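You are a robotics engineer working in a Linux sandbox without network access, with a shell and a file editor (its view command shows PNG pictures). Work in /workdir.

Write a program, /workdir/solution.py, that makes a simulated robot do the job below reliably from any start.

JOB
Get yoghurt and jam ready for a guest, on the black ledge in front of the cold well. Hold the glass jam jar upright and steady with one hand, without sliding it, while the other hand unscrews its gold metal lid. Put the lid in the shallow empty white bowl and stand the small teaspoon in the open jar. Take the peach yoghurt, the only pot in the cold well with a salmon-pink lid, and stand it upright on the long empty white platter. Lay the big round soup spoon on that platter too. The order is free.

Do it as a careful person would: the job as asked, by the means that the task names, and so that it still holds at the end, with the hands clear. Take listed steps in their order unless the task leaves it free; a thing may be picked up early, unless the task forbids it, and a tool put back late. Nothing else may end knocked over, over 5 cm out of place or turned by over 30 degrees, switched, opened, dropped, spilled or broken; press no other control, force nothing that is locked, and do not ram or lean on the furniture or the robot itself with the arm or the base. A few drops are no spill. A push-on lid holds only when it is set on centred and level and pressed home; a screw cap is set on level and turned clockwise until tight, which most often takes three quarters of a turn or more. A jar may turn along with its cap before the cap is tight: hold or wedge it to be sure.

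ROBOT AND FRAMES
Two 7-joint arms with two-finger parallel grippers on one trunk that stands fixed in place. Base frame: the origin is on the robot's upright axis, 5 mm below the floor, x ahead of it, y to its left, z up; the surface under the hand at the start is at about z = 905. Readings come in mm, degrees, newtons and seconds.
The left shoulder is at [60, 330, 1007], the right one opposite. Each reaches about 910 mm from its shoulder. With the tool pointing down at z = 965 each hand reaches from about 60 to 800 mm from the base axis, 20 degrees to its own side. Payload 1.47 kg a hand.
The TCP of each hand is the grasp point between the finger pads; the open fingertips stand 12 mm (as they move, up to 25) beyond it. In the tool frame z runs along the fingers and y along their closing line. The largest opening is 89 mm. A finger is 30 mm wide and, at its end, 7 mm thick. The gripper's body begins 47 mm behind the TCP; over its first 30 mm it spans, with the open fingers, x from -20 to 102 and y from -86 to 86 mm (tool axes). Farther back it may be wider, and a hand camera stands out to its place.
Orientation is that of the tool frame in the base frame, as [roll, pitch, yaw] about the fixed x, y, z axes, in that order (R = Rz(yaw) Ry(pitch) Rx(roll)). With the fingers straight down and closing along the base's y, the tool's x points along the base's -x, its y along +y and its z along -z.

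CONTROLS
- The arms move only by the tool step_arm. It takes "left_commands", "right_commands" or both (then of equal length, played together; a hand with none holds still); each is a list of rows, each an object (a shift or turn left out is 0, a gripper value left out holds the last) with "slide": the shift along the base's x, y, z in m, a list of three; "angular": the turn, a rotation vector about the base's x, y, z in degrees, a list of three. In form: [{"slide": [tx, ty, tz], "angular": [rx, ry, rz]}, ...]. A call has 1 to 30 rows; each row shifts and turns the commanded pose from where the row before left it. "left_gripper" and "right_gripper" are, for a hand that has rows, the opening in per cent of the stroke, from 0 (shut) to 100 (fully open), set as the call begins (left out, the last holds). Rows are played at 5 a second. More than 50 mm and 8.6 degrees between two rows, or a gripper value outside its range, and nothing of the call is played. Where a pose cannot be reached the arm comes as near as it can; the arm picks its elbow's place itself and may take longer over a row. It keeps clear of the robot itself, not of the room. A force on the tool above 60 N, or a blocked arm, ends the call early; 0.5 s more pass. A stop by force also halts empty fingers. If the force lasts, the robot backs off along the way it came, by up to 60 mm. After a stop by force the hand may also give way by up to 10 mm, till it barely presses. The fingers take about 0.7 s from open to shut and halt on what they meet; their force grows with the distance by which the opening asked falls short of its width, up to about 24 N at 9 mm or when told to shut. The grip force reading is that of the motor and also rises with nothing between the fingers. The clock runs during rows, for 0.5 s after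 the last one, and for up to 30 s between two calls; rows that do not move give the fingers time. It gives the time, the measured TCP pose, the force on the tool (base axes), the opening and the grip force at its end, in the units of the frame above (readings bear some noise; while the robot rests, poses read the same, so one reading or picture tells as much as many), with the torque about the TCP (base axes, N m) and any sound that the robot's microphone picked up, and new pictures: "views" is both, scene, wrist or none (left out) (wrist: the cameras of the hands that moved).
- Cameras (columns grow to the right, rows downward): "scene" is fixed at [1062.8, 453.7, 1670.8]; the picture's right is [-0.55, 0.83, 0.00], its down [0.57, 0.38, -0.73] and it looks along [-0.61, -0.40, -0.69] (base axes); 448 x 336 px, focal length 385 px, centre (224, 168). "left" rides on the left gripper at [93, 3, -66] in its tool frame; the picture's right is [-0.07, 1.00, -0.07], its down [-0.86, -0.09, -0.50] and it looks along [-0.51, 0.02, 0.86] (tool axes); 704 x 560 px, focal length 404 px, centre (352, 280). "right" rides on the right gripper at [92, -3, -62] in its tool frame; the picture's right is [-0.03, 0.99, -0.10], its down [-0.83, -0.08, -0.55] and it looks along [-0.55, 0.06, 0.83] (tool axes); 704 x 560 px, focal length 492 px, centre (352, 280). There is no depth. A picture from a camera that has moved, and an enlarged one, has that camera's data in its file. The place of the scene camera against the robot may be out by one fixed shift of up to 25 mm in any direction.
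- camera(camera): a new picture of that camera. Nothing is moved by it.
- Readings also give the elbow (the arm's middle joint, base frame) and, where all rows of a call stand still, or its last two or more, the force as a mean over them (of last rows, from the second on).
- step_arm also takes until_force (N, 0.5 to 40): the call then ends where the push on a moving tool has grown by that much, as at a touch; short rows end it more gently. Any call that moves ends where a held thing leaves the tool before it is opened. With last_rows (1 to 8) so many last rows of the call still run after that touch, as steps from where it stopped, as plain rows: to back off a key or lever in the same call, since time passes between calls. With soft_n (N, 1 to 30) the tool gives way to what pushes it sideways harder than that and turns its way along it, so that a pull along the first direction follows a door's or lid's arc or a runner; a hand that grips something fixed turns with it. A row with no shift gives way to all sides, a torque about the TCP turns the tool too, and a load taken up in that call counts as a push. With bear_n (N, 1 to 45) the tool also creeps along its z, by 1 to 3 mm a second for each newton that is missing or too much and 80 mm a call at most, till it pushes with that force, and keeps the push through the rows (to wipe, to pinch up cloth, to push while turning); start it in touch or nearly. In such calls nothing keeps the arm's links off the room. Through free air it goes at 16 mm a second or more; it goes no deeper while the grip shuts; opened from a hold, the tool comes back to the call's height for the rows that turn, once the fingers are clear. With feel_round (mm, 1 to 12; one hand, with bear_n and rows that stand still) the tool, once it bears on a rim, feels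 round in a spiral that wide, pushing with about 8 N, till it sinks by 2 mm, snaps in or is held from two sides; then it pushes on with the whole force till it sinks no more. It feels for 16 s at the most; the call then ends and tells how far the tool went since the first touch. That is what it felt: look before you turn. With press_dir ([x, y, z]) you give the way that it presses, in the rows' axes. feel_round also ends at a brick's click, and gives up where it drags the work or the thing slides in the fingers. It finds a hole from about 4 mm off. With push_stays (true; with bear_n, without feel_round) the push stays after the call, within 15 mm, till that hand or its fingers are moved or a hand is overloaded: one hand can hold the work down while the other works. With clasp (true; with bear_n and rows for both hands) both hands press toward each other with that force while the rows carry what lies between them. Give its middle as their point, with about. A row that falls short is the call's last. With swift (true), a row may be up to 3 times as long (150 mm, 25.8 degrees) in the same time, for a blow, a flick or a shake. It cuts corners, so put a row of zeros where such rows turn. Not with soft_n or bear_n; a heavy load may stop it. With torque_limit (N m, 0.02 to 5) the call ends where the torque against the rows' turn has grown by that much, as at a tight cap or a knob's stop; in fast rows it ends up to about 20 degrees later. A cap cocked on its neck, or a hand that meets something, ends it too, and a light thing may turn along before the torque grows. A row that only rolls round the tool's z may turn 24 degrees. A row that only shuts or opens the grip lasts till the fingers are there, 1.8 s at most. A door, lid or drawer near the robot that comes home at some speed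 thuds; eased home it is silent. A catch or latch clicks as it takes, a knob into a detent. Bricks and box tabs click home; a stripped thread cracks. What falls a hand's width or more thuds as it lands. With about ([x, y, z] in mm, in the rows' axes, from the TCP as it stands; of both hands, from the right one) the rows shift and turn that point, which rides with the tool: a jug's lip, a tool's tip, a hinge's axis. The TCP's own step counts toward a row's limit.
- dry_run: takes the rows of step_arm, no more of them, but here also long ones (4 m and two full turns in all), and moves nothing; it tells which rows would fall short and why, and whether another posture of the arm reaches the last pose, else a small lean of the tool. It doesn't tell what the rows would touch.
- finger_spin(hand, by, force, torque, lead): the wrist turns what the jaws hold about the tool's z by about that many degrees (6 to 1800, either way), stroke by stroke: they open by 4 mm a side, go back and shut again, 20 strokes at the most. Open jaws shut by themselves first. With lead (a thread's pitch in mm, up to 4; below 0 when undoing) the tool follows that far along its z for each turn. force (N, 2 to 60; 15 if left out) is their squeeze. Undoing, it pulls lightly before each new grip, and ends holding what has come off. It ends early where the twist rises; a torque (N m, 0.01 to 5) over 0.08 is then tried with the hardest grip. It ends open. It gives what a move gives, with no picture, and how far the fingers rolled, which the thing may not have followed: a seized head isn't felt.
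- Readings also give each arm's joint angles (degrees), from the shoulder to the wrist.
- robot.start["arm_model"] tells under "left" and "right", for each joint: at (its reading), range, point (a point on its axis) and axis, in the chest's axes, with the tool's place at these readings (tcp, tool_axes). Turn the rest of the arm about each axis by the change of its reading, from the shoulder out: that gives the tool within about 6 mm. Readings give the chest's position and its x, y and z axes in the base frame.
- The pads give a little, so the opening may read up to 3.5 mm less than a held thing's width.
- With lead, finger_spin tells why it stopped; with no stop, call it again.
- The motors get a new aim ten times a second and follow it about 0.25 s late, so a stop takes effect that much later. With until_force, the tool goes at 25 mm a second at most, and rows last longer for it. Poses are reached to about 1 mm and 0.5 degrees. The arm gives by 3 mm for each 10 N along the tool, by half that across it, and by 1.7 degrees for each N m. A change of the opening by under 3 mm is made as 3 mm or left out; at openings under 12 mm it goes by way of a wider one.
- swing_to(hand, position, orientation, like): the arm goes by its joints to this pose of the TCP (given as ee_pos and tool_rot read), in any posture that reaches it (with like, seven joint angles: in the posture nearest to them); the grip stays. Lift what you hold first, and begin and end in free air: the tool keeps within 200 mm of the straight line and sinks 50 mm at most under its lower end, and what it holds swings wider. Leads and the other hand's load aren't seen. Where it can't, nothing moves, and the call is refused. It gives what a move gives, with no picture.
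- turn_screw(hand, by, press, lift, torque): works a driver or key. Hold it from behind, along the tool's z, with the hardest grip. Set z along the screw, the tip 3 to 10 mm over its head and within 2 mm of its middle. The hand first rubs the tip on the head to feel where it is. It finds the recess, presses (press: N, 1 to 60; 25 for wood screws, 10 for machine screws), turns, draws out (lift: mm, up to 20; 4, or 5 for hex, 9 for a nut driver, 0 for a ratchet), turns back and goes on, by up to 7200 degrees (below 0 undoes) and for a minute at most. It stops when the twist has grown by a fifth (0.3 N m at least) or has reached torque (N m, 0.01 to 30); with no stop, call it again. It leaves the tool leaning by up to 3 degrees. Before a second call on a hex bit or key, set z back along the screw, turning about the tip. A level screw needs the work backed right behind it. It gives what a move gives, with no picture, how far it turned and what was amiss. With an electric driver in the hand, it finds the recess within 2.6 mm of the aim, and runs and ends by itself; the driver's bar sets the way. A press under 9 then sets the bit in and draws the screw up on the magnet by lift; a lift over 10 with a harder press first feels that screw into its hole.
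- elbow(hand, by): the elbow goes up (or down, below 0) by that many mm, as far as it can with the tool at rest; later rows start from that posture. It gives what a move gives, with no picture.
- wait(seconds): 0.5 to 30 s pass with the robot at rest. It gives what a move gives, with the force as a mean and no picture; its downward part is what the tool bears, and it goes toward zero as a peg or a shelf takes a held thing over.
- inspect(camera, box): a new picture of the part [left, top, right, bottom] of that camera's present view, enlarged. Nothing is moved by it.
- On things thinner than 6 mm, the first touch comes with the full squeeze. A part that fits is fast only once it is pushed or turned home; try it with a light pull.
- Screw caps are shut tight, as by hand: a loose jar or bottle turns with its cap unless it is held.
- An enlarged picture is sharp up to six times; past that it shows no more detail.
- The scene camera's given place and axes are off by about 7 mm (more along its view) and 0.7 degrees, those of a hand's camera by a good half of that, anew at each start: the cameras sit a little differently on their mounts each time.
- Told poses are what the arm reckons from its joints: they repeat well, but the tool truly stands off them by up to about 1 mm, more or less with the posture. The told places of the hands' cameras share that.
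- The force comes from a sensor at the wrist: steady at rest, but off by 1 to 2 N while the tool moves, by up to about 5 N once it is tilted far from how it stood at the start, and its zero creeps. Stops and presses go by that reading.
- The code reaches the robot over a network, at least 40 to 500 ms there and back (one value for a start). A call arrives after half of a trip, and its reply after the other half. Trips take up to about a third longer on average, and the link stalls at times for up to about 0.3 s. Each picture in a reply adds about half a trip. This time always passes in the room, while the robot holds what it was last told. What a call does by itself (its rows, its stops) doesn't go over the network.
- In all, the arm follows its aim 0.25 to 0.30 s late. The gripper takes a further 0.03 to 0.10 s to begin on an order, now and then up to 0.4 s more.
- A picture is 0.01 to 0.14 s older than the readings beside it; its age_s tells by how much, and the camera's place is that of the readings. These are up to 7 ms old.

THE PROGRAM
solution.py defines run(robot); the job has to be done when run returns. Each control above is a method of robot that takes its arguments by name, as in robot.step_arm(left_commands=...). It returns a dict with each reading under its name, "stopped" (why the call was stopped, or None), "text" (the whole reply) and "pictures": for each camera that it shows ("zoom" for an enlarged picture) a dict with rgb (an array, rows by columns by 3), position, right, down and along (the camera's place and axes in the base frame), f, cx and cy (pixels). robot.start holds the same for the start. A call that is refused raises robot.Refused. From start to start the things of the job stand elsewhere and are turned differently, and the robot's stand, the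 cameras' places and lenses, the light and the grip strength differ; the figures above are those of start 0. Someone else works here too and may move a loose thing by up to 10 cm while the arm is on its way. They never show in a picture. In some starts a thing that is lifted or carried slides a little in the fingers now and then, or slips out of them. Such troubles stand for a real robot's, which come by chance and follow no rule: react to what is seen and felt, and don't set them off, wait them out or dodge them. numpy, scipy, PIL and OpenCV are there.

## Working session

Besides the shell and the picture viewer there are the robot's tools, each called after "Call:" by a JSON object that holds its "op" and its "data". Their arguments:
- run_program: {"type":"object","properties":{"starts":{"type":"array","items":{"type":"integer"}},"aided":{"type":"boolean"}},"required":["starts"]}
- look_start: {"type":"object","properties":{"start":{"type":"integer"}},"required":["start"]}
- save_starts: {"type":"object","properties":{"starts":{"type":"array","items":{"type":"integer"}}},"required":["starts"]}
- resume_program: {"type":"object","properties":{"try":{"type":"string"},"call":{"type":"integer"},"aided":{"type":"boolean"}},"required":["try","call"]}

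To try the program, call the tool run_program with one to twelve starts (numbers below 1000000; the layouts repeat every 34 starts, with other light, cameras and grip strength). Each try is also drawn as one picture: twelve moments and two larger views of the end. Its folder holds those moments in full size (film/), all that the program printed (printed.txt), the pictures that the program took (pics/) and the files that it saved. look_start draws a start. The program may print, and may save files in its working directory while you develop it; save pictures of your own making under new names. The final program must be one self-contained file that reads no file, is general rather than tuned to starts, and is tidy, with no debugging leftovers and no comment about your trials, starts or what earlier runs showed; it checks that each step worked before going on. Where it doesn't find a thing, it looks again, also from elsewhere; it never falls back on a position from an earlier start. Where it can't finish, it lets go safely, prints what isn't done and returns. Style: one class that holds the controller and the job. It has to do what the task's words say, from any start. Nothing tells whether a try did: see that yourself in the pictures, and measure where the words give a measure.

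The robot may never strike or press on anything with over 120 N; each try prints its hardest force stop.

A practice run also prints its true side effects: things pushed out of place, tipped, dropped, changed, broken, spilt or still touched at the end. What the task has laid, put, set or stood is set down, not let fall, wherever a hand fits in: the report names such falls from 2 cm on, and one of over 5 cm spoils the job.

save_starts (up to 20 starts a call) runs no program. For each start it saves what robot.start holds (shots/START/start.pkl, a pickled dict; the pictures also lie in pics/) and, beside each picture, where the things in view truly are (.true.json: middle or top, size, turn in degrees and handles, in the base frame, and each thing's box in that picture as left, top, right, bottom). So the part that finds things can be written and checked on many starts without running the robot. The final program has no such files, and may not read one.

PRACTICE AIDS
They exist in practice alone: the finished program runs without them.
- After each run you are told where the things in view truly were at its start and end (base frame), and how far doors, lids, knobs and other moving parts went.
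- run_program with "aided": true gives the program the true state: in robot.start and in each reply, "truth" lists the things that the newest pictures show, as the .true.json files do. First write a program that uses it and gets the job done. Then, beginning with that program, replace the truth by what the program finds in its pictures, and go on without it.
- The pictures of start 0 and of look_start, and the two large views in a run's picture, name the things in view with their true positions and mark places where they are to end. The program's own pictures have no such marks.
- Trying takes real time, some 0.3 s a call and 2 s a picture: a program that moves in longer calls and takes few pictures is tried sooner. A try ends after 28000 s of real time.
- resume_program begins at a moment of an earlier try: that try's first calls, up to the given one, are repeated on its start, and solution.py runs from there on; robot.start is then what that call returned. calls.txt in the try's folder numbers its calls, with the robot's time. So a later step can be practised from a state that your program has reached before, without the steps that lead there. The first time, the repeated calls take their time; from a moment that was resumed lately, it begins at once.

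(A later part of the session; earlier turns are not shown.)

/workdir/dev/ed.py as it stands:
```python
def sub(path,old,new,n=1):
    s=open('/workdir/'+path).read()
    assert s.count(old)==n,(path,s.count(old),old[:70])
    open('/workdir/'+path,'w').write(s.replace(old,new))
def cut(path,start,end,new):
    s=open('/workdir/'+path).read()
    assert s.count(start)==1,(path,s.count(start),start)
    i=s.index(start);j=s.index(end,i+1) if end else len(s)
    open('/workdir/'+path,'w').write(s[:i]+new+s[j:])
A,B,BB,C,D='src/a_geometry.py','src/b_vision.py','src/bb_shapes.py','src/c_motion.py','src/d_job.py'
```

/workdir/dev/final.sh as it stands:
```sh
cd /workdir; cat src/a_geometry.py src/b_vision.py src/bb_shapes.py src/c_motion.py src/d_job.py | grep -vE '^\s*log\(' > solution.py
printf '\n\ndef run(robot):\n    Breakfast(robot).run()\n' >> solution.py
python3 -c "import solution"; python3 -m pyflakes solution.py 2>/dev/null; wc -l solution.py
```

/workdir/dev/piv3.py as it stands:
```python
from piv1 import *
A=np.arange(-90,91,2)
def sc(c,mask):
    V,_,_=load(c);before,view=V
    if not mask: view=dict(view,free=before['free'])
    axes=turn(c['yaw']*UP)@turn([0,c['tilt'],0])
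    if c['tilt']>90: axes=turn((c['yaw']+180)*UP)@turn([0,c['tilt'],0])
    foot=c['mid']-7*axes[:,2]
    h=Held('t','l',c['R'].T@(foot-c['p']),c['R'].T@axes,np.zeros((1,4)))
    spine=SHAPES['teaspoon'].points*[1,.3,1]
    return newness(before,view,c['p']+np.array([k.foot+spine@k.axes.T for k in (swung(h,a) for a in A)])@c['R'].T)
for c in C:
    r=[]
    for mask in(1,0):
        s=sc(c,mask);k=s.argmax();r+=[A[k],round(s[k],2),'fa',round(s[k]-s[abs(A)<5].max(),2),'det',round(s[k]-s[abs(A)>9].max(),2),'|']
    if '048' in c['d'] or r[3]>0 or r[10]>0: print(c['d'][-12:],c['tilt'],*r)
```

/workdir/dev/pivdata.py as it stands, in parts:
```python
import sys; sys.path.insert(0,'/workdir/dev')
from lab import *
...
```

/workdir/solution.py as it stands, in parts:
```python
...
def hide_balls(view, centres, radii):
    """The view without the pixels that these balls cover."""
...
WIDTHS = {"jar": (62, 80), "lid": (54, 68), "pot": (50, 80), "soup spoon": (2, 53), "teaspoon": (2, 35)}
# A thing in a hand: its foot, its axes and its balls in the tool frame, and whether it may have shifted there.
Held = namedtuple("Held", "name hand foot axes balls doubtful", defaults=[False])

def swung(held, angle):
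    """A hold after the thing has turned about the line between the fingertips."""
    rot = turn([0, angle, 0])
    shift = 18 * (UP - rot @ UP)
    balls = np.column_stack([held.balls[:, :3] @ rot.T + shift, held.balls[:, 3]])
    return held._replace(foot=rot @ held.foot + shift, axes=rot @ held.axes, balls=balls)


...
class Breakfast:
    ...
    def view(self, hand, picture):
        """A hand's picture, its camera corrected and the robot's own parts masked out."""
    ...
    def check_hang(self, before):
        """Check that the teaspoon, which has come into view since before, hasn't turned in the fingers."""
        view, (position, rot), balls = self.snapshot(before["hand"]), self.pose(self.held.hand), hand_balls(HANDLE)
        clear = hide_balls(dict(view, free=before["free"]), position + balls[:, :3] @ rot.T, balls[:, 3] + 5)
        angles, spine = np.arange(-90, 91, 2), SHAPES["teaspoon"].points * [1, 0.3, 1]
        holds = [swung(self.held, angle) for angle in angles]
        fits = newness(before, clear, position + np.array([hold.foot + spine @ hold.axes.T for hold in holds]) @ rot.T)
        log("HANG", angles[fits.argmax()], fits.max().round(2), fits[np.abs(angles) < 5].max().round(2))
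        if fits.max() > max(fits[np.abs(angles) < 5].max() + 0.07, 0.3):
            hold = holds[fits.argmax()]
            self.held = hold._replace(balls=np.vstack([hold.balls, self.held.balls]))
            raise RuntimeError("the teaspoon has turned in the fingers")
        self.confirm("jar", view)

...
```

Call:
{"op": "run_program", "data": {"starts": [227,228,229,218,131,133,135,174], "aided": true}}

```text
start 227: the program ran to its end; ended at 687 s after 470 calls; force stops 0; side effects: none; picture: runs/049_start227/film.png
truly, at the start (base frame, mm): apricot jam jar middle [371.0, 214.0, 951.0], turned -120.0 degrees; lid middle [371.0, 214.0, 1000.0], turned -87.0 degrees; spare bowl top [546.0, -266.0, 906.0], turned -4.0 degrees; teaspoon middle [423.0, 43.0, 907.0], turned 118.0 degrees; jam top [371.0, 214.0, 904.0], turned -120.0 degrees; peach yoghurt pot middle [789.0, -175.0, 803.0], turned -15.0 degrees; spare platter middle [486.0, 446.0, 910.0], turned -87.0 degrees; soup spoon middle [356.0, 386.0, 909.0], turned -99.0 degrees; fridge switch middle [339.0, -18.0, 792.0], turned to 10.0 degrees (shut -10.0, open 10.0); cold well thermostat middle [309.0, 416.0, 790.0], turned to -25.0 degrees (shut -75.0, open 75.0); fridge thermostat middle [336.0, -103.0, 790.0], turned to -25.0 degrees (shut -75.0, open 75.0); cooling switch middle [312.0, 501.0, 792.0], turned to 10.0 degrees (shut -10.0, open 10.0); spare bowl middle [546.0, -266.0, 925.0], turned -4.0 degrees; canopy light switch middle [308.0, 576.0, 792.0], turned to 10.0 degrees (shut -10.0, open 10.0)
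truly, at the end (base frame, mm): apricot jam jar middle [371.0, 214.0, 951.0], turned -120.0 degrees; jam top [371.0, 214.0, 904.0], turned -120.0 degrees; peach yoghurt pot middle [492.0, 353.0, 937.0], turned -11.0 degrees; spare platter middle [486.0, 446.0, 910.0], turned -87.0 degrees; soup spoon middle [468.0, 481.0, 913.0], turned -102.0 degrees; foil lid middle [491.0, 351.0, 970.0], its own corners [[462.0, 332.0, 970.0], [512.0, 323.0, 969.0], [522.0, 374.0, 970.0], [471.0, 383.0, 970.0]], 100% lying open; canopy light switch middle [308.0, 576.0, 792.0], turned to 10.0 degrees (shut -10.0, open 10.0); cooling switch middle [312.0, 501.0, 792.0], turned to 10.0 degrees (shut -10.0, open 10.0); cold well thermostat middle [309.0, 416.0, 790.0], turned to -25.0 degrees (shut -75.0, open 75.0); side plate middle [365.0, 917.0, 941.0], turned -92.0 degrees
truly, parts that move: fridge switch turns from -10 (shut) to 10 (open) degrees: 10 at the start, 10 to 10 on the way, 10 at the end; cold well thermostat turns from -75 (shut) to 75 (open) degrees: -25 at the start, -25 to -25 on the way, -25 at the end; fridge thermostat turns from -75 (shut) to 75 (open) degrees: -25 at the start, -25 to -25 on the way, -25 at the end; cooling switch turns from -10 (shut) to 10 (open) degrees: 10 at the start, 10 to 10 on the way, 10 at the end; canopy light switch turns from -10 (shut) to 10 (open) degrees: 10 at the start, 10 to 10 on the way, 10 at the end; kitchen scale tare button slides from 0 (shut) to 2 (open) mm: -0 at the start, -0 to -0 on the way, -0 at the end; glass cupboard drawer slides from 0 (shut) to 475 (open) mm: 0 at the start, 0 to 0 on the way, 0 at the end
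injected pivot -20
the teaspoon isn't where it was
all is served

start 228: the program ran to its end; ended at 654 s after 466 calls; force stops 0; side effects: none; picture: runs/049_start228/film.png
truly, at the start (base frame, mm): apricot jam jar middle [419.0, -118.0, 952.0], turned 0.0 degrees; lid middle [419.0, -118.0, 1000.0], turned 0.0 degrees; spare bowl top [390.0, -427.0, 907.0], turned 120.0 degrees; teaspoon middle [322.0, -133.0, 908.0], turned -97.0 degrees; jam top [419.0, -118.0, 905.0], turned 0.0 degrees; peach yoghurt pot middle [728.0, -250.0, 804.0], turned -20.0 degrees; spare platter middle [506.0, 333.0, 911.0], turned 82.0 degrees; soup spoon middle [389.0, 61.0, 910.0], turned 47.0 degrees; spare bowl middle [390.0, -427.0, 926.0], turned 120.0 degrees; fridge thermostat middle [284.0, -140.0, 791.0], turned to -25.0 degrees (shut -75.0, open 75.0); fridge switch middle [294.0, -55.0, 793.0], turned to 10.0 degrees (shut -10.0, open 10.0)
truly, at the end (base frame, mm): apricot jam jar middle [421.0, -90.0, 952.0], turned 0.0 degrees; lid middle [390.0, -430.0, 914.0], turned -40.0 degrees; spare bowl top [389.0, -429.0, 907.0], turned 120.0 degrees; jam top [421.0, -90.0, 905.0], turned 0.0 degrees; peach yoghurt pot middle [492.0, 243.0, 938.0], turned -4.0 degrees; spare platter middle [506.0, 333.0, 911.0], turned 82.0 degrees; soup spoon middle [496.0, 372.0, 914.0], turned 66.0 degrees; spare bowl middle [389.0, -429.0, 926.0], turned 120.0 degrees; cereal bowl middle [558.0, -688.0, 932.0], turned -140.0 degrees; foil lid middle [492.0, 240.0, 971.0], its own corners [[465.0, 219.0, 971.0], [516.0, 215.0, 971.0], [520.0, 267.0, 971.0], [469.0, 270.0, 971.0]], 100% lying open
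truly, parts that move: fridge thermostat turns from -75 (shut) to 75 (open) degrees: -25 at the start, -25 to -25 on the way, -25 at the end; fridge switch turns from -10 (shut) to 10 (open) degrees: 10 at the start, 10 to 10 on the way, 10 at the end; kitchen scale tare button slides from 0 (shut) to 2 (open) mm: -0 at the start, -0 to -0 on the way, -0 at the end; cold well thermostat turns from -75 (shut) to 75 (open) degrees: -25 at the start, -25 to -25 on the way, -25 at the end; glass cupboard drawer slides from 0 (shut) to 475 (open) mm: 0 at the start, 0 to 0 on the way, 0 at the end
injected pivot 35
the jar isn't where it was
the teaspoon isn't where it was
all is served

start 229: the program ran to its end; ended at 938 s after 507 calls; force stops 0; side effects: none; picture: runs/049_start229/film.png
truly, at the start (base frame, mm): apricot jam jar middle [488.0, -280.0, 952.0], turned -133.0 degrees; lid middle [488.0, -280.0, 1000.0], turned -133.0 degrees; spare bowl top [517.0, -450.0, 906.0], turned -157.0 degrees; teaspoon middle [371.0, -235.0, 907.0], turned 94.0 degrees; jam top [488.0, -280.0, 904.0], turned -133.0 degrees; peach yoghurt pot middle [786.0, -271.0, 803.0], turned -19.0 degrees; spare platter middle [536.0, 27.0, 911.0], turned -92.0 degrees; soup spoon middle [380.0, 179.0, 909.0], turned -90.0 degrees; spare bowl middle [517.0, -450.0, 925.0], turned -157.0 degrees; kitchen scale tare button middle [670.0, -475.0, 919.0], slid to -0.0 (shut 0.0, open 2.0); kitchen scale middle [765.0, -511.0, 909.0], turned -144.0 degrees; fridge switch middle [347.0, -87.0, 793.0], turned to 10.0 degrees (shut -10.0, open 10.0); fridge thermostat middle [339.0, -172.0, 790.0], turned to -25.0 degrees (shut -75.0, open 75.0); cereal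 bowl middle [638.0, -733.0, 936.0], turned -123.0 degrees
truly, at the end (base frame, mm): apricot jam jar middle [488.0, -280.0, 952.0], turned -133.0 degrees; lid middle [516.0, -449.0, 913.0], turned -174.0 degrees; spare bowl top [517.0, -450.0, 906.0], turned -158.0 degrees; teaspoon middle [493.0, -279.0, 969.0], turned 148.0 degrees; jam top [488.0, -280.0, 904.0], turned -133.0 degrees; peach yoghurt pot middle [532.0, -67.0, 937.0], turned -6.0 degrees; spare platter middle [536.0, 27.0, 911.0], turned -92.0 degrees; soup spoon middle [522.0, 63.0, 913.0], turned -92.0 degrees; spare bowl middle [517.0, -450.0, 925.0], turned -158.0 degrees
truly, parts that move: kitchen scale tare button slides from 0 (shut) to 2 (open) mm: -0 at the start, -0 to -0 on the way, -0 at the end; fridge switch turns from -10 (shut) to 10 (open) degrees: 10 at the start, 10 to 10 on the way, 10 at the end; fridge thermostat turns from -75 (shut) to 75 (open) degrees: -25 at the start, -25 to -25 on the way, -25 at the end; glass cupboard drawer slides from 0 (shut) to 475 (open) mm: 0 at the start, 0 to 0 on the way, 0 at the end; canopy light switch turns from -10 (shut) to 10 (open) degrees: 10 at the start, 10 to 10 on the way, 10 at the end; cooling switch turns from -10 (shut) to 10 (open) degrees: 10 at the start, 10 to 10 on the way, 10 at the end
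injected pivot 35
the teaspoon has turned in the fingers
the teaspoon didn't get to the ledge
the teaspoon slipped out of the right hand
all is served

start 218: the program ran to its end; ended at 657 s after 380 calls; force stops 0; side effects: none; picture: runs/049_start218/film.png
truly, at the start (base frame, mm): apricot jam jar middle [426.0, 191.0, 946.0], turned -175.0 degrees; lid middle [426.0, 191.0, 995.0], turned -97.0 degrees; spare bowl top [468.0, -332.0, 900.0], turned 62.0 degrees; teaspoon middle [320.0, -271.0, 902.0], turned -120.0 degrees; jam top [426.0, 191.0, 898.0], turned -175.0 degrees; peach yoghurt pot middle [702.0, -317.0, 797.0], turned -23.0 degrees; spare platter middle [525.0, 412.0, 905.0], turned -99.0 degrees; soup spoon middle [344.0, 256.0, 904.0], turned -90.0 degrees; spare bowl middle [468.0, -332.0, 919.0], turned 62.0 degrees; fridge switch middle [278.0, -101.0, 787.0], turned to 10.0 degrees (shut -10.0, open 10.0); cold well thermostat middle [307.0, 333.0, 785.0], turned to -25.0 degrees (shut -75.0, open 75.0); foil lid middle [610.0, -69.0, 822.0], its own corners [[582.0, -71.0, 824.0], [617.0, -98.0, 831.0], [639.0, -67.0, 820.0], [604.0, -42.0, 814.0]], 100% lying open
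truly, at the end (base frame, mm): apricot jam jar middle [425.0, 191.0, 946.0], turned -174.0 degrees; lid middle [468.0, -331.0, 907.0], turned 85.0 degrees; spare bowl top [468.0, -332.0, 900.0], turned 62.0 degrees; teaspoon middle [423.0, 205.0, 967.0], turned -88.0 degrees; peach yoghurt pot middle [512.0, 321.0, 931.0], turned -54.0 degrees; spare platter middle [525.0, 412.0, 905.0], turned -99.0 degrees; soup spoon middle [516.0, 450.0, 908.0], turned -84.0 degrees; spare bowl middle [468.0, -332.0, 919.0], turned 62.0 degrees; foil lid middle [510.0, 320.0, 965.0], its own corners [[476.0, 327.0, 965.0], [506.0, 285.0, 965.0], [548.0, 316.0, 965.0], [517.0, 357.0, 965.0]], 100% lying open; side plate middle [485.0, 805.0, 935.0], turned -100.0 degrees; side plate middle [485.0, 805.0, 929.0], turned -105.0 degrees; side plate middle [485.0, 805.0, 923.0], turned -93.0 degrees; kitchen scale middle [585.0, -562.0, 903.0], turned -107.0 degrees; side plate middle [485.0, 805.0, 917.0], turned -92.0 degrees; side plate middle [485.0, 805.0, 911.0], turned -99.0 degrees; side plate middle [485.0, 805.0, 904.0], turned -113.0 degrees
truly, parts that move: fridge switch turns from -10 (shut) to 10 (open) degrees: 10 at the start, 10 to 10 on the way, 10 at the end; cold well thermostat turns from -75 (shut) to 75 (open) degrees: -25 at the start, -25 to -25 on the way, -25 at the end; kitchen scale tare button slides from 0 (shut) to 2 (open) mm: -0 at the start, -0 to -0 on the way, -0 at the end
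injected pivot 14
the teaspoon has turned in the fingers
all is served

start 131: the program ran to its end; ended at 602 s after 390 calls; force stops 0; side effects: none; picture: runs/049_start131/film.png
truly, at the start (base frame, mm): apricot jam jar middle [345.0, 96.0, 960.0], turned 155.0 degrees; lid middle [345.0, 96.0, 1008.0], turned 155.0 degrees; spare bowl top [410.0, -472.0, 914.0], turned -50.0 degrees; teaspoon middle [490.0, -134.0, 915.0], turned 164.0 degrees; jam top [345.0, 96.0, 912.0], turned 155.0 degrees; peach yoghurt pot middle [739.0, -294.0, 811.0], turned -21.0 degrees; spare platter middle [537.0, 383.0, 919.0], turned 81.0 degrees; soup spoon middle [392.0, 459.0, 918.0], turned -93.0 degrees; fridge switch middle [308.0, -93.0, 801.0], turned to 10.0 degrees (shut -10.0, open 10.0); fridge thermostat middle [296.0, -178.0, 798.0], turned to -25.0 degrees (shut -75.0, open 75.0); cold well thermostat middle [320.0, 341.0, 798.0], turned to -25.0 degrees (shut -75.0, open 75.0)
truly, at the end (base frame, mm): apricot jam jar middle [345.0, 96.0, 960.0], turned 155.0 degrees; lid middle [410.0, -472.0, 921.0], turned 111.0 degrees; spare bowl top [410.0, -472.0, 914.0], turned -50.0 degrees; jam top [345.0, 96.0, 912.0], turned 155.0 degrees; peach yoghurt pot middle [523.0, 292.0, 945.0], turned -17.0 degrees; spare platter middle [537.0, 383.0, 919.0], turned 81.0 degrees; soup spoon middle [526.0, 423.0, 922.0], turned -99.0 degrees; spare bowl middle [410.0, -472.0, 933.0], turned -50.0 degrees; side plate middle [481.0, 819.0, 949.0], turned -97.0 degrees; side plate middle [481.0, 820.0, 943.0], turned -102.0 degrees; side plate middle [481.0, 819.0, 937.0], turned -91.0 degrees; foil lid middle [523.0, 290.0, 979.0],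 its own corners [[491.0, 276.0, 978.0], [540.0, 260.0, 979.0], [555.0, 309.0, 979.0], [506.0, 325.0, 979.0]], 100% lying open; side plate middle [481.0, 820.0, 931.0], turned -90.0 degrees; side plate middle [481.0, 820.0, 924.0], turned -96.0 degrees; side plate middle [481.0, 820.0, 918.0], turned -110.0 degrees; kitchen scale tare button middle [614.0, -537.0, 927.0], slid to -0.0 (shut 0.0, open 2.0)
truly, parts that move: fridge switch turns from -10 (shut) to 10 (open) degrees: 10 at the start, 10 to 10 on the way, 10 at the end; fridge thermostat turns from -75 (shut) to 75 (open) degrees: -25 at the start, -25 to -25 on the way, -25 at the end; cold well thermostat turns from -75 (shut) to 75 (open) degrees: -25 at the start, -25 to -25 on the way, -25 at the end; kitchen scale tare button slides from 0 (shut) to 2 (open) mm: -0 at the start, -0 to -0 on the way, -0 at the end; glass cupboard drawer slides from 0 (shut) to 475 (open) mm: 0 at the start, 0 to 0 on the way, 0 at the end
injected pivot -14
all is served

start 133: the program ran to its end; ended at 654 s after 445 calls; force stops 0; side effects: none; picture: runs/049_start133/film.png
truly, at the start (base frame, mm): apricot jam jar middle [327.0, 89.0, 955.0], turned -127.0 degrees; lid middle [327.0, 89.0, 1004.0], turned -58.0 degrees; spare bowl top [449.0, -240.0, 909.0], turned 106.0 degrees; teaspoon middle [382.0, -35.0, 910.0], turned 153.0 degrees; jam top [327.0, 89.0, 907.0], turned -127.0 degrees; peach yoghurt pot middle [717.0, -287.0, 806.0], turned -21.0 degrees; spare platter middle [480.0, 382.0, 914.0], turned -93.0 degrees; soup spoon middle [330.0, 253.0, 913.0], turned 78.0 degrees; spare bowl middle [449.0, -240.0, 928.0], turned 106.0 degrees; fridge switch middle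 [286.0, -85.0, 796.0], turned to 10.0 degrees (shut -10.0, open 10.0); fridge thermostat middle [274.0, -169.0, 793.0], turned to -25.0 degrees (shut -75.0, open 75.0); foil lid middle [617.0, -42.0, 831.0], its own corners [[588.0, -45.0, 833.0], [625.0, -71.0, 840.0], [645.0, -39.0, 829.0], [609.0, -15.0, 823.0]], 100% lying open; foil lid middle [639.0, -1.0, 835.0], its own corners [[614.0, -1.0, 820.0], [629.0, -18.0, 859.0], [663.0, -1.0, 850.0], [648.0, 15.0, 813.0]], 64% lying open; foil lid middle [647.0, -41.0, 832.0], its own corners [[635.0, -55.0, 854.0], [661.0, -18.0, 848.0], [658.0, -26.0, 809.0], [633.0, -61.0, 817.0]], 21% lying open; cream cheese portion middle [641.0, -7.0, 831.0], turned -46.0 degrees; cream cheese portion middle [653.0, -45.0, 832.0], turned 54.0 degrees
truly, at the end (base frame, mm): lid middle [449.0, -240.0, 916.0], turned -178.0 degrees; peach yoghurt pot middle [477.0, 291.0, 940.0], turned -20.0 degrees; spare platter middle [480.0, 382.0, 914.0], turned -93.0 degrees; soup spoon middle [467.0, 417.0, 917.0], turned 72.0 degrees; canopy light switch middle [316.0, 510.0, 796.0], turned to 10.0 degrees (shut -10.0, open 10.0); foil lid middle [476.0, 289.0, 974.0], its own corners [[444.0, 275.0, 974.0], [492.0, 258.0, 974.0], [510.0, 306.0, 974.0], [461.0, 324.0, 974.0]], 100% lying open; side plate middle [463.0, 828.0, 944.0], turned -98.0 degrees; cooling switch middle [312.0, 435.0, 796.0], turned to 10.0 degrees (shut -10.0, open 10.0); side plate middle [463.0, 828.0, 913.0], turned -111.0 degrees; cold well thermostat middle [300.0, 350.0, 793.0], turned to -25.0 degrees (shut -75.0, open 75.0); spare bowl middle [449.0, -240.0, 928.0], turned 106.0 degrees
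truly, parts that move: fridge switch turns from -10 (shut) to 10 (open) degrees: 10 at the start, 10 to 10 on the way, 10 at the end; fridge thermostat turns from -75 (shut) to 75 (open) degrees: -25 at the start, -25 to -25 on the way, -25 at the end; cold well thermostat turns from -75 (shut) to 75 (open) degrees: -25 at the start, -25 to -25 on the way, -25 at the end; cooling switch turns from -10 (shut) to 10 (open) degrees: 10 at the start, 10 to 10 on the way, 10 at the end; canopy light switch turns from -10 (shut) to 10 (open) degrees: 10 at the start, 10 to 10 on the way, 10 at the end; kitchen scale tare button slides from 0 (shut) to 2 (open) mm: -0 at the start, -0 to -0 on the way, -0 at the end; glass cupboard drawer slides from 0 (shut) to 475 (open) mm: 0 at the start, 0 to 0 on the way, 0 at the end
injected pivot 10
the teaspoon didn't get to the jar
the teaspoon slipped out of the right hand
the teaspoon isn't where it was
all is served

start 135: the program ran to its end; ended at 797 s after 505 calls; force stops 0; side effects: none; picture: runs/049_start135/film.png
truly, at the start (base frame, mm): apricot jam jar middle [370.0, 109.0, 949.0], turned -79.0 degrees; lid middle [370.0, 109.0, 997.0], turned -79.0 degrees; spare bowl top [507.0, -100.0, 903.0], turned -51.0 degrees; teaspoon middle [496.0, 73.0, 905.0], turned 41.0 degrees; jam top [370.0, 109.0, 901.0], turned -79.0 degrees; peach yoghurt pot middle [793.0, -169.0, 800.0], turned -15.0 degrees; spare platter middle [505.0, 466.0, 908.0], turned -81.0 degrees; soup spoon middle [347.0, 412.0, 907.0], turned 104.0 degrees; spare bowl middle [507.0, -100.0, 922.0], turned -51.0 degrees; fridge switch middle [343.0, -14.0, 790.0], turned to 10.0 degrees (shut -10.0, open 10.0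); fridge thermostat middle [340.0, -99.0, 788.0], turned to -25.0 degrees (shut -75.0, open 75.0); cold well thermostat middle [311.0, 420.0, 788.0], turned to -25.0 degrees (shut -75.0, open 75.0)
truly, at the end (base frame, mm): apricot jam jar middle [370.0, 108.0, 949.0], turned -79.0 degrees; teaspoon middle [369.0, 108.0, 964.0], turned 48.0 degrees; jam top [370.0, 108.0, 901.0], turned -79.0 degrees; peach yoghurt pot middle [521.0, 375.0, 934.0], turned -60.0 degrees; spare platter middle [505.0, 466.0, 908.0], turned -81.0 degrees; soup spoon middle [487.0, 498.0, 911.0], turned 84.0 degrees; foil lid middle [519.0, 374.0, 968.0], its own corners [[485.0, 385.0, 968.0], [511.0, 340.0, 967.0], [556.0, 365.0, 968.0], [530.0, 410.0, 968.0]], 100% lying open; canopy light switch middle [310.0, 581.0, 790.0], turned to 10.0 degrees (shut -10.0, open 10.0); cooling switch middle [314.0, 506.0, 790.0], turned to 10.0 degrees (shut -10.0, open 10.0); cold well thermostat middle [311.0, 420.0, 788.0], turned to -25.0 degrees (shut -75.0, open 75.0)
truly, parts that move: fridge switch turns from -10 (shut) to 10 (open) degrees: 10 at the start, 10 to 10 on the way, 10 at the end; fridge thermostat turns from -75 (shut) to 75 (open) degrees: -25 at the start, -25 to -25 on the way, -25 at the end; cold well thermostat turns from -75 (shut) to 75 (open) degrees: -25 at the start, -25 to -25 on the way, -25 at the end; cooling switch turns from -10 (shut) to 10 (open) degrees: 10 at the start, 10 to 10 on the way, 10 at the end; canopy light switch turns from -10 (shut) to 10 (open) degrees: 10 at the start, 10 to 10 on the way, 10 at the end; kitchen scale tare button slides from 0 (shut) to 2 (open) mm: -0 at the start, -0 to -0 on the way, -0 at the end; glass cupboard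 drawer slides from 0 (shut) to 475 (open) mm: 0 at the start, 0 to 0 on the way, 0 at the end
the soup spoon isn't where it was
the soup spoon didn't get to the platter
the soup spoon slipped out of the left hand
injected pivot 20
the teaspoon didn't get to the jar
the teaspoon slipped out of the left hand
the teaspoon isn't where it was
all is served

start 174: the program ran to its end; ended at 825 s after 454 calls; force stops 0; side effects: none; picture: runs/049_start174/film.png
truly, at the start (base frame, mm): apricot jam jar middle [505.0, -102.0, 948.0], turned 75.0 degrees; lid middle [505.0, -102.0, 996.0], turned 75.0 degrees; spare bowl top [513.0, -306.0, 902.0], turned 112.0 degrees; teaspoon middle [496.0, -478.0, 903.0], turned -29.0 degrees; peach yoghurt pot middle [735.0, -309.0, 799.0], turned -19.0 degrees; spare platter middle [494.0, 162.0, 907.0], turned -91.0 degrees; soup spoon middle [344.0, 35.0, 906.0], turned -97.0 degrees; spare bowl middle [513.0, -306.0, 921.0], turned 112.0 degrees; fridge thermostat middle [288.0, -206.0, 786.0], turned to -25.0 degrees (shut -75.0, open 75.0); fridge switch middle [297.0, -121.0, 789.0], turned to 10.0 degrees (shut -10.0, open 10.0)
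truly, at the end (base frame, mm): apricot jam jar middle [505.0, -102.0, 948.0], turned 76.0 degrees; lid middle [511.0, -308.0, 909.0], turned 36.0 degrees; spare bowl top [513.0, -306.0, 902.0], turned 112.0 degrees; jam top [505.0, -102.0, 900.0], turned 76.0 degrees; peach yoghurt pot middle [492.0, 69.0, 933.0], turned -19.0 degrees; spare platter middle [494.0, 162.0, 907.0], turned -91.0 degrees; soup spoon middle [481.0, 198.0, 910.0], turned -91.0 degrees; spare bowl middle [513.0, -306.0, 921.0], turned 112.0 degrees; cereal bowl middle [577.0, -769.0, 930.0], turned -54.0 degrees
truly, parts that move: fridge thermostat turns from -75 (shut) to 75 (open) degrees: -25 at the start, -25 to -25 on the way, -25 at the end; fridge switch turns from -10 (shut) to 10 (open) degrees: 10 at the start, 10 to 10 on the way, 10 at the end; kitchen scale tare button slides from 0 (shut) to 2 (open) mm: -0 at the start, -0 to -0 on the way, -0 at the end
injected pivot -14
the teaspoon isn't where it was
the teaspoon didn't get to the jar
the teaspoon slipped out of the right hand
all is served
```

```bash
cd /workdir && for s in 227 228 229 218 131 133 135 174; do echo == $s; awk '/TRUE tea/{t=$0} /TRUE jar/{j=$0} /^HANG/{print NR": "$0, substr(t,12,31)} /^TROUBLE (park|stray)/{print NR": "$0} END{print substr(t,12,31), substr(j,12,31)}' runs/049_start$s/log.txt | cut -c1-120; done; grep -B7 -A2 -m1 "park failed" runs/048_start133/log.txt | cut -c1-210
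```

```text
== 227
577: HANG 2 0.25 0.25 tea [380, 217, 1093] -163.0 77 
tea [372, 215, 967] -156.0 66 [ jar [371, 214, 951] -120.0 0 [9
== 228
364: HANG -34 0.13 0.02 tea [417, -138, 1107] -97.0 42 
571: HANG 8 0.07 0.0 tea [429, -97, 1095] 156.0 80 [
tea [422, -90, 968] 158.0 66 [9 jar [421, -90, 952] 0.0 0 [901.
== 229
361: HANG -34 0.45 0.01 tea [497, -266, 1107] 60.0 42 [
512: HANG -4 0.23 0.23 tea [490, -279, 1096] 140.0 95 
tea [493, -278, 969] 147.0 90 [ jar [488, -280, 952] -133.0 0 [
== 218
452: HANG -16 0.52 0.33 tea [425, 189, 1091] -81.0 63 [
467: HANG 88 0.04 0.0 tea [422, 202, 1090] -83.0 79 [
tea [423, 205, 967] -88.0 79 [8 jar [426, 191, 946] -174.0 0 [8
== 131
221: TROUBLE park failed left
222: TROUBLE park failed left
470: HANG 2 0.56 0.56 tea [354, 95, 1101] -179.0 77 [
tea [347, 97, 975] -178.0 66 [9 jar [345, 96, 960] 155.0 0 [908
== 133
210: TROUBLE park failed left
211: TROUBLE park failed left
212: TROUBLE park failed left
436: TROUBLE strayed left
522: HANG -6 0.24 0.2 tea [330, 87, 1101] -143.0 97 [
tea [321, 88, 971] -137.0 67 [9 jar [322, 84, 955] -127.0 0 [90
== 135
610: HANG 2 0.46 0.46 tea [361, 102, 1094] 43.0 81 [1
tea [369, 108, 964] 48.0 66 [89 jar [370, 109, 949] -79.0 0 [89
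== 174
531: HANG 0 0.46 0.46 tea [499, -96, 1091] -56.0 78 [
tea [505, -101, 963] -56.0 66 [ jar [505, -102, 948] 75.0 0 [89
131 open_jar/unscrew/move r 6  t 202.5 [326.4, 88.5, 1027.7] [-180, 0, 58] F [-0.3, 0.5, -0.1] w 60.8 27.9 q [40, 4, 18, 103, -1, 74, 0]   
      TRUE lid [327, 89, 1015] -178.0 0 [1008.0, 1022.0] 
132 open_jar/shift/move r 7  t 204.5 [326.6, 88.5, 1053.1] [-180, 0, 58] F [0.3, 0.4, 0.1] w 60.8 27.3 q [40, 4, 18, 99, -1, 78, 0]   
      INHAND lid [ 0.8  0.1 -1.1] tilt 0 0 w 60.8
      TRUE lid [327, 89, 1040] -178.0 0 [1033.0, 1047.0] 
133 open_jar/back_out/grip l 1 {'left_gripper': 100.0} t 205.5 [320.2, 86.2, 954.5] [180, -80, 18] F [1.4, -0.3, -1.1] w 88.3 0.1 q [77, -6, 8, 152, -74, 88, 148]   
134 open_jar/back_out/move l 8  t 207.7 [250.2, 64.5, 967.4] [180, -80, 18] F [1.5, -0.3, -1.1] w 88.3 0.0 q [83, -4, 15, 147, -63, 96, 147]   
TROUBLE park failed left
TROUBLE park failed left
TROUBLE park failed left
```

```bash
cd /workdir && python3 dev/pivdata.py | tail -1 && cd dev && sed -i "s/if '048' in c\['d'\] or r\[3\]>0 or r\[10\]>0/if '049' in c['d']/; s/for mask in(1,0)/for mask in(1,)/; s/axes=turn((c\['yaw'\]+180)\*UP)@turn(\[0,c\['tilt'\],0\])/axes=turn(c['yaw']*UP)@turn([0,77,0])/" piv3.py && python3 piv3.py
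```

```text
114
049_start131 77.0 0 0.56 fa 0.0 det 0.33 |
049_start133 97.0 -6 0.35 fa 0.01 det 0.2 |
049_start135 81.0 0 0.49 fa 0.0 det 0.26 |
049_start174 78.0 -2 0.44 fa 0.0 det 0.19 |
049_start218 63.0 -4 0.53 fa 0.0 det 0.06 |
049_start218 79.0 -2 0.56 fa 0.0 det 0.06 |
049_start227 77.0 2 0.42 fa 0.0 det 0.37 |
049_start228 80.0 0 0.33 fa 0.0 det 0.23 |
049_start229 42.0 0 0.43 fa 0.0 det 0.4 |
049_start229 95.0 4 0.22 fa 0.0 det 0.04 |
```

```bash
cd /workdir && python3 - <<'E'
import sys,re; sys.path.insert(0,'/workdir/dev')
from ed import *
sub(D,'''        clear = hide_balls(dict(view, free=before["free"]), position + balls[:, :3] @ rot.T, balls[:, 3] + 5)
''','''        whole = dict(view, free=np.ones_like(view["free"]))
        clear = hide_balls(whole, position + balls[:, :3] @ rot.T, balls[:, 3] + 5)
''')
sub(D,"        if fits.max() > max(fits[np.abs(angles) < 5].max() + 0.07, 0.3):","        if fits.max() > max(fits[np.abs(angles) < 5].max() + 0.07, 0.3) and not self.held.corrected:")
sub(D,"np.vstack([hold.balls, self.held.balls]))","np.vstack([hold.balls, self.held.balls]), corrected=True)")
s=open(BB).read()
a=s.index('# A thing in a hand:');b=s.index('def swung')
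s=s[:a]+'''# A thing in a hand: its foot, its axes and its balls in the tool frame, whether these have been corrected
# by sight, and whether a touch may have shifted it.
Held = namedtuple("Held", "name hand foot axes balls corrected doubtful", defaults=[False, False])


'''+s[b:]
open(BB,'w').write(s)
E
sh dev/final.sh; python3 -c "import solution"; awk 'length>120' solution.py; grep -nE "log\(|inject|truth|Trace" solution.py; wc -l solution.py; python3 -m pyflakes solution.py 2>&1 | head; cp solution.py bak/final_050.py; grep -n "def check_hang" -A16 solution.py
```

```text
1586 solution.py
215:            "warmth": cv2.GaussianBlur(1.5 * np.log((rgb[..., 0] + 16) / (rgb[..., 1:].min(-1) + 16)), (0, 0), 0.8)}
301:    fine, ground = (cv2.GaussianBlur(np.log(view["rgb"].mean(-1) + 12), (0, 0), sigma) for sigma in (1.0, 2.5))
304:    peaks = (blob == cv2.dilate(blob, np.ones((7, 7)))) & (fine > around + 0.08) & (around < np.log(110))
1586 solution.py
python3.13: No module named pyflakes
1315:    def check_hang(self, before):
1316-        """Check that the teaspoon, which has come into view since before, hasn't turned in the fingers."""
1317-        view, (position, rot), balls = self.snapshot(before["hand"]), self.pose(self.held.hand), hand_balls(HANDLE)
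1318-        whole = dict(view, free=np.ones_like(view["free"]))
1319-        clear = hide_balls(whole, position + balls[:, :3] @ rot.T, balls[:, 3] + 5)
1320-        angles, spine = np.arange(-90, 91, 2), SHAPES["teaspoon"].points * [1, 0.3, 1]
1321-        holds = [swung(self.held, angle) for angle in angles]
1322-        fits = newness(before, clear, position + np.array([hold.foot + spine @ hold.axes.T for hold in holds]) @ rot.T)
1323-        if fits.max() > max(fits[np.abs(angles) < 5].max() + 0.07, 0.3) and not self.held.corrected:
1324-            hold = holds[fits.argmax()]
1325-            self.held = hold._replace(balls=np.vstack([hold.balls, self.held.balls]), corrected=True)
1326-            raise RuntimeError("the teaspoon has turned in the fingers")
1327-        self.confirm("jar", view)
1328-
1329-    def dip(self, pose, watcher):
1330-        """Lead the teaspoon's tip through the middle of the jar's mouth, in stages that must leave the jar unmoved."""
1331-        hand, jar, (position, rot) = self.held.hand, self.places["jar"].foot, pose
```

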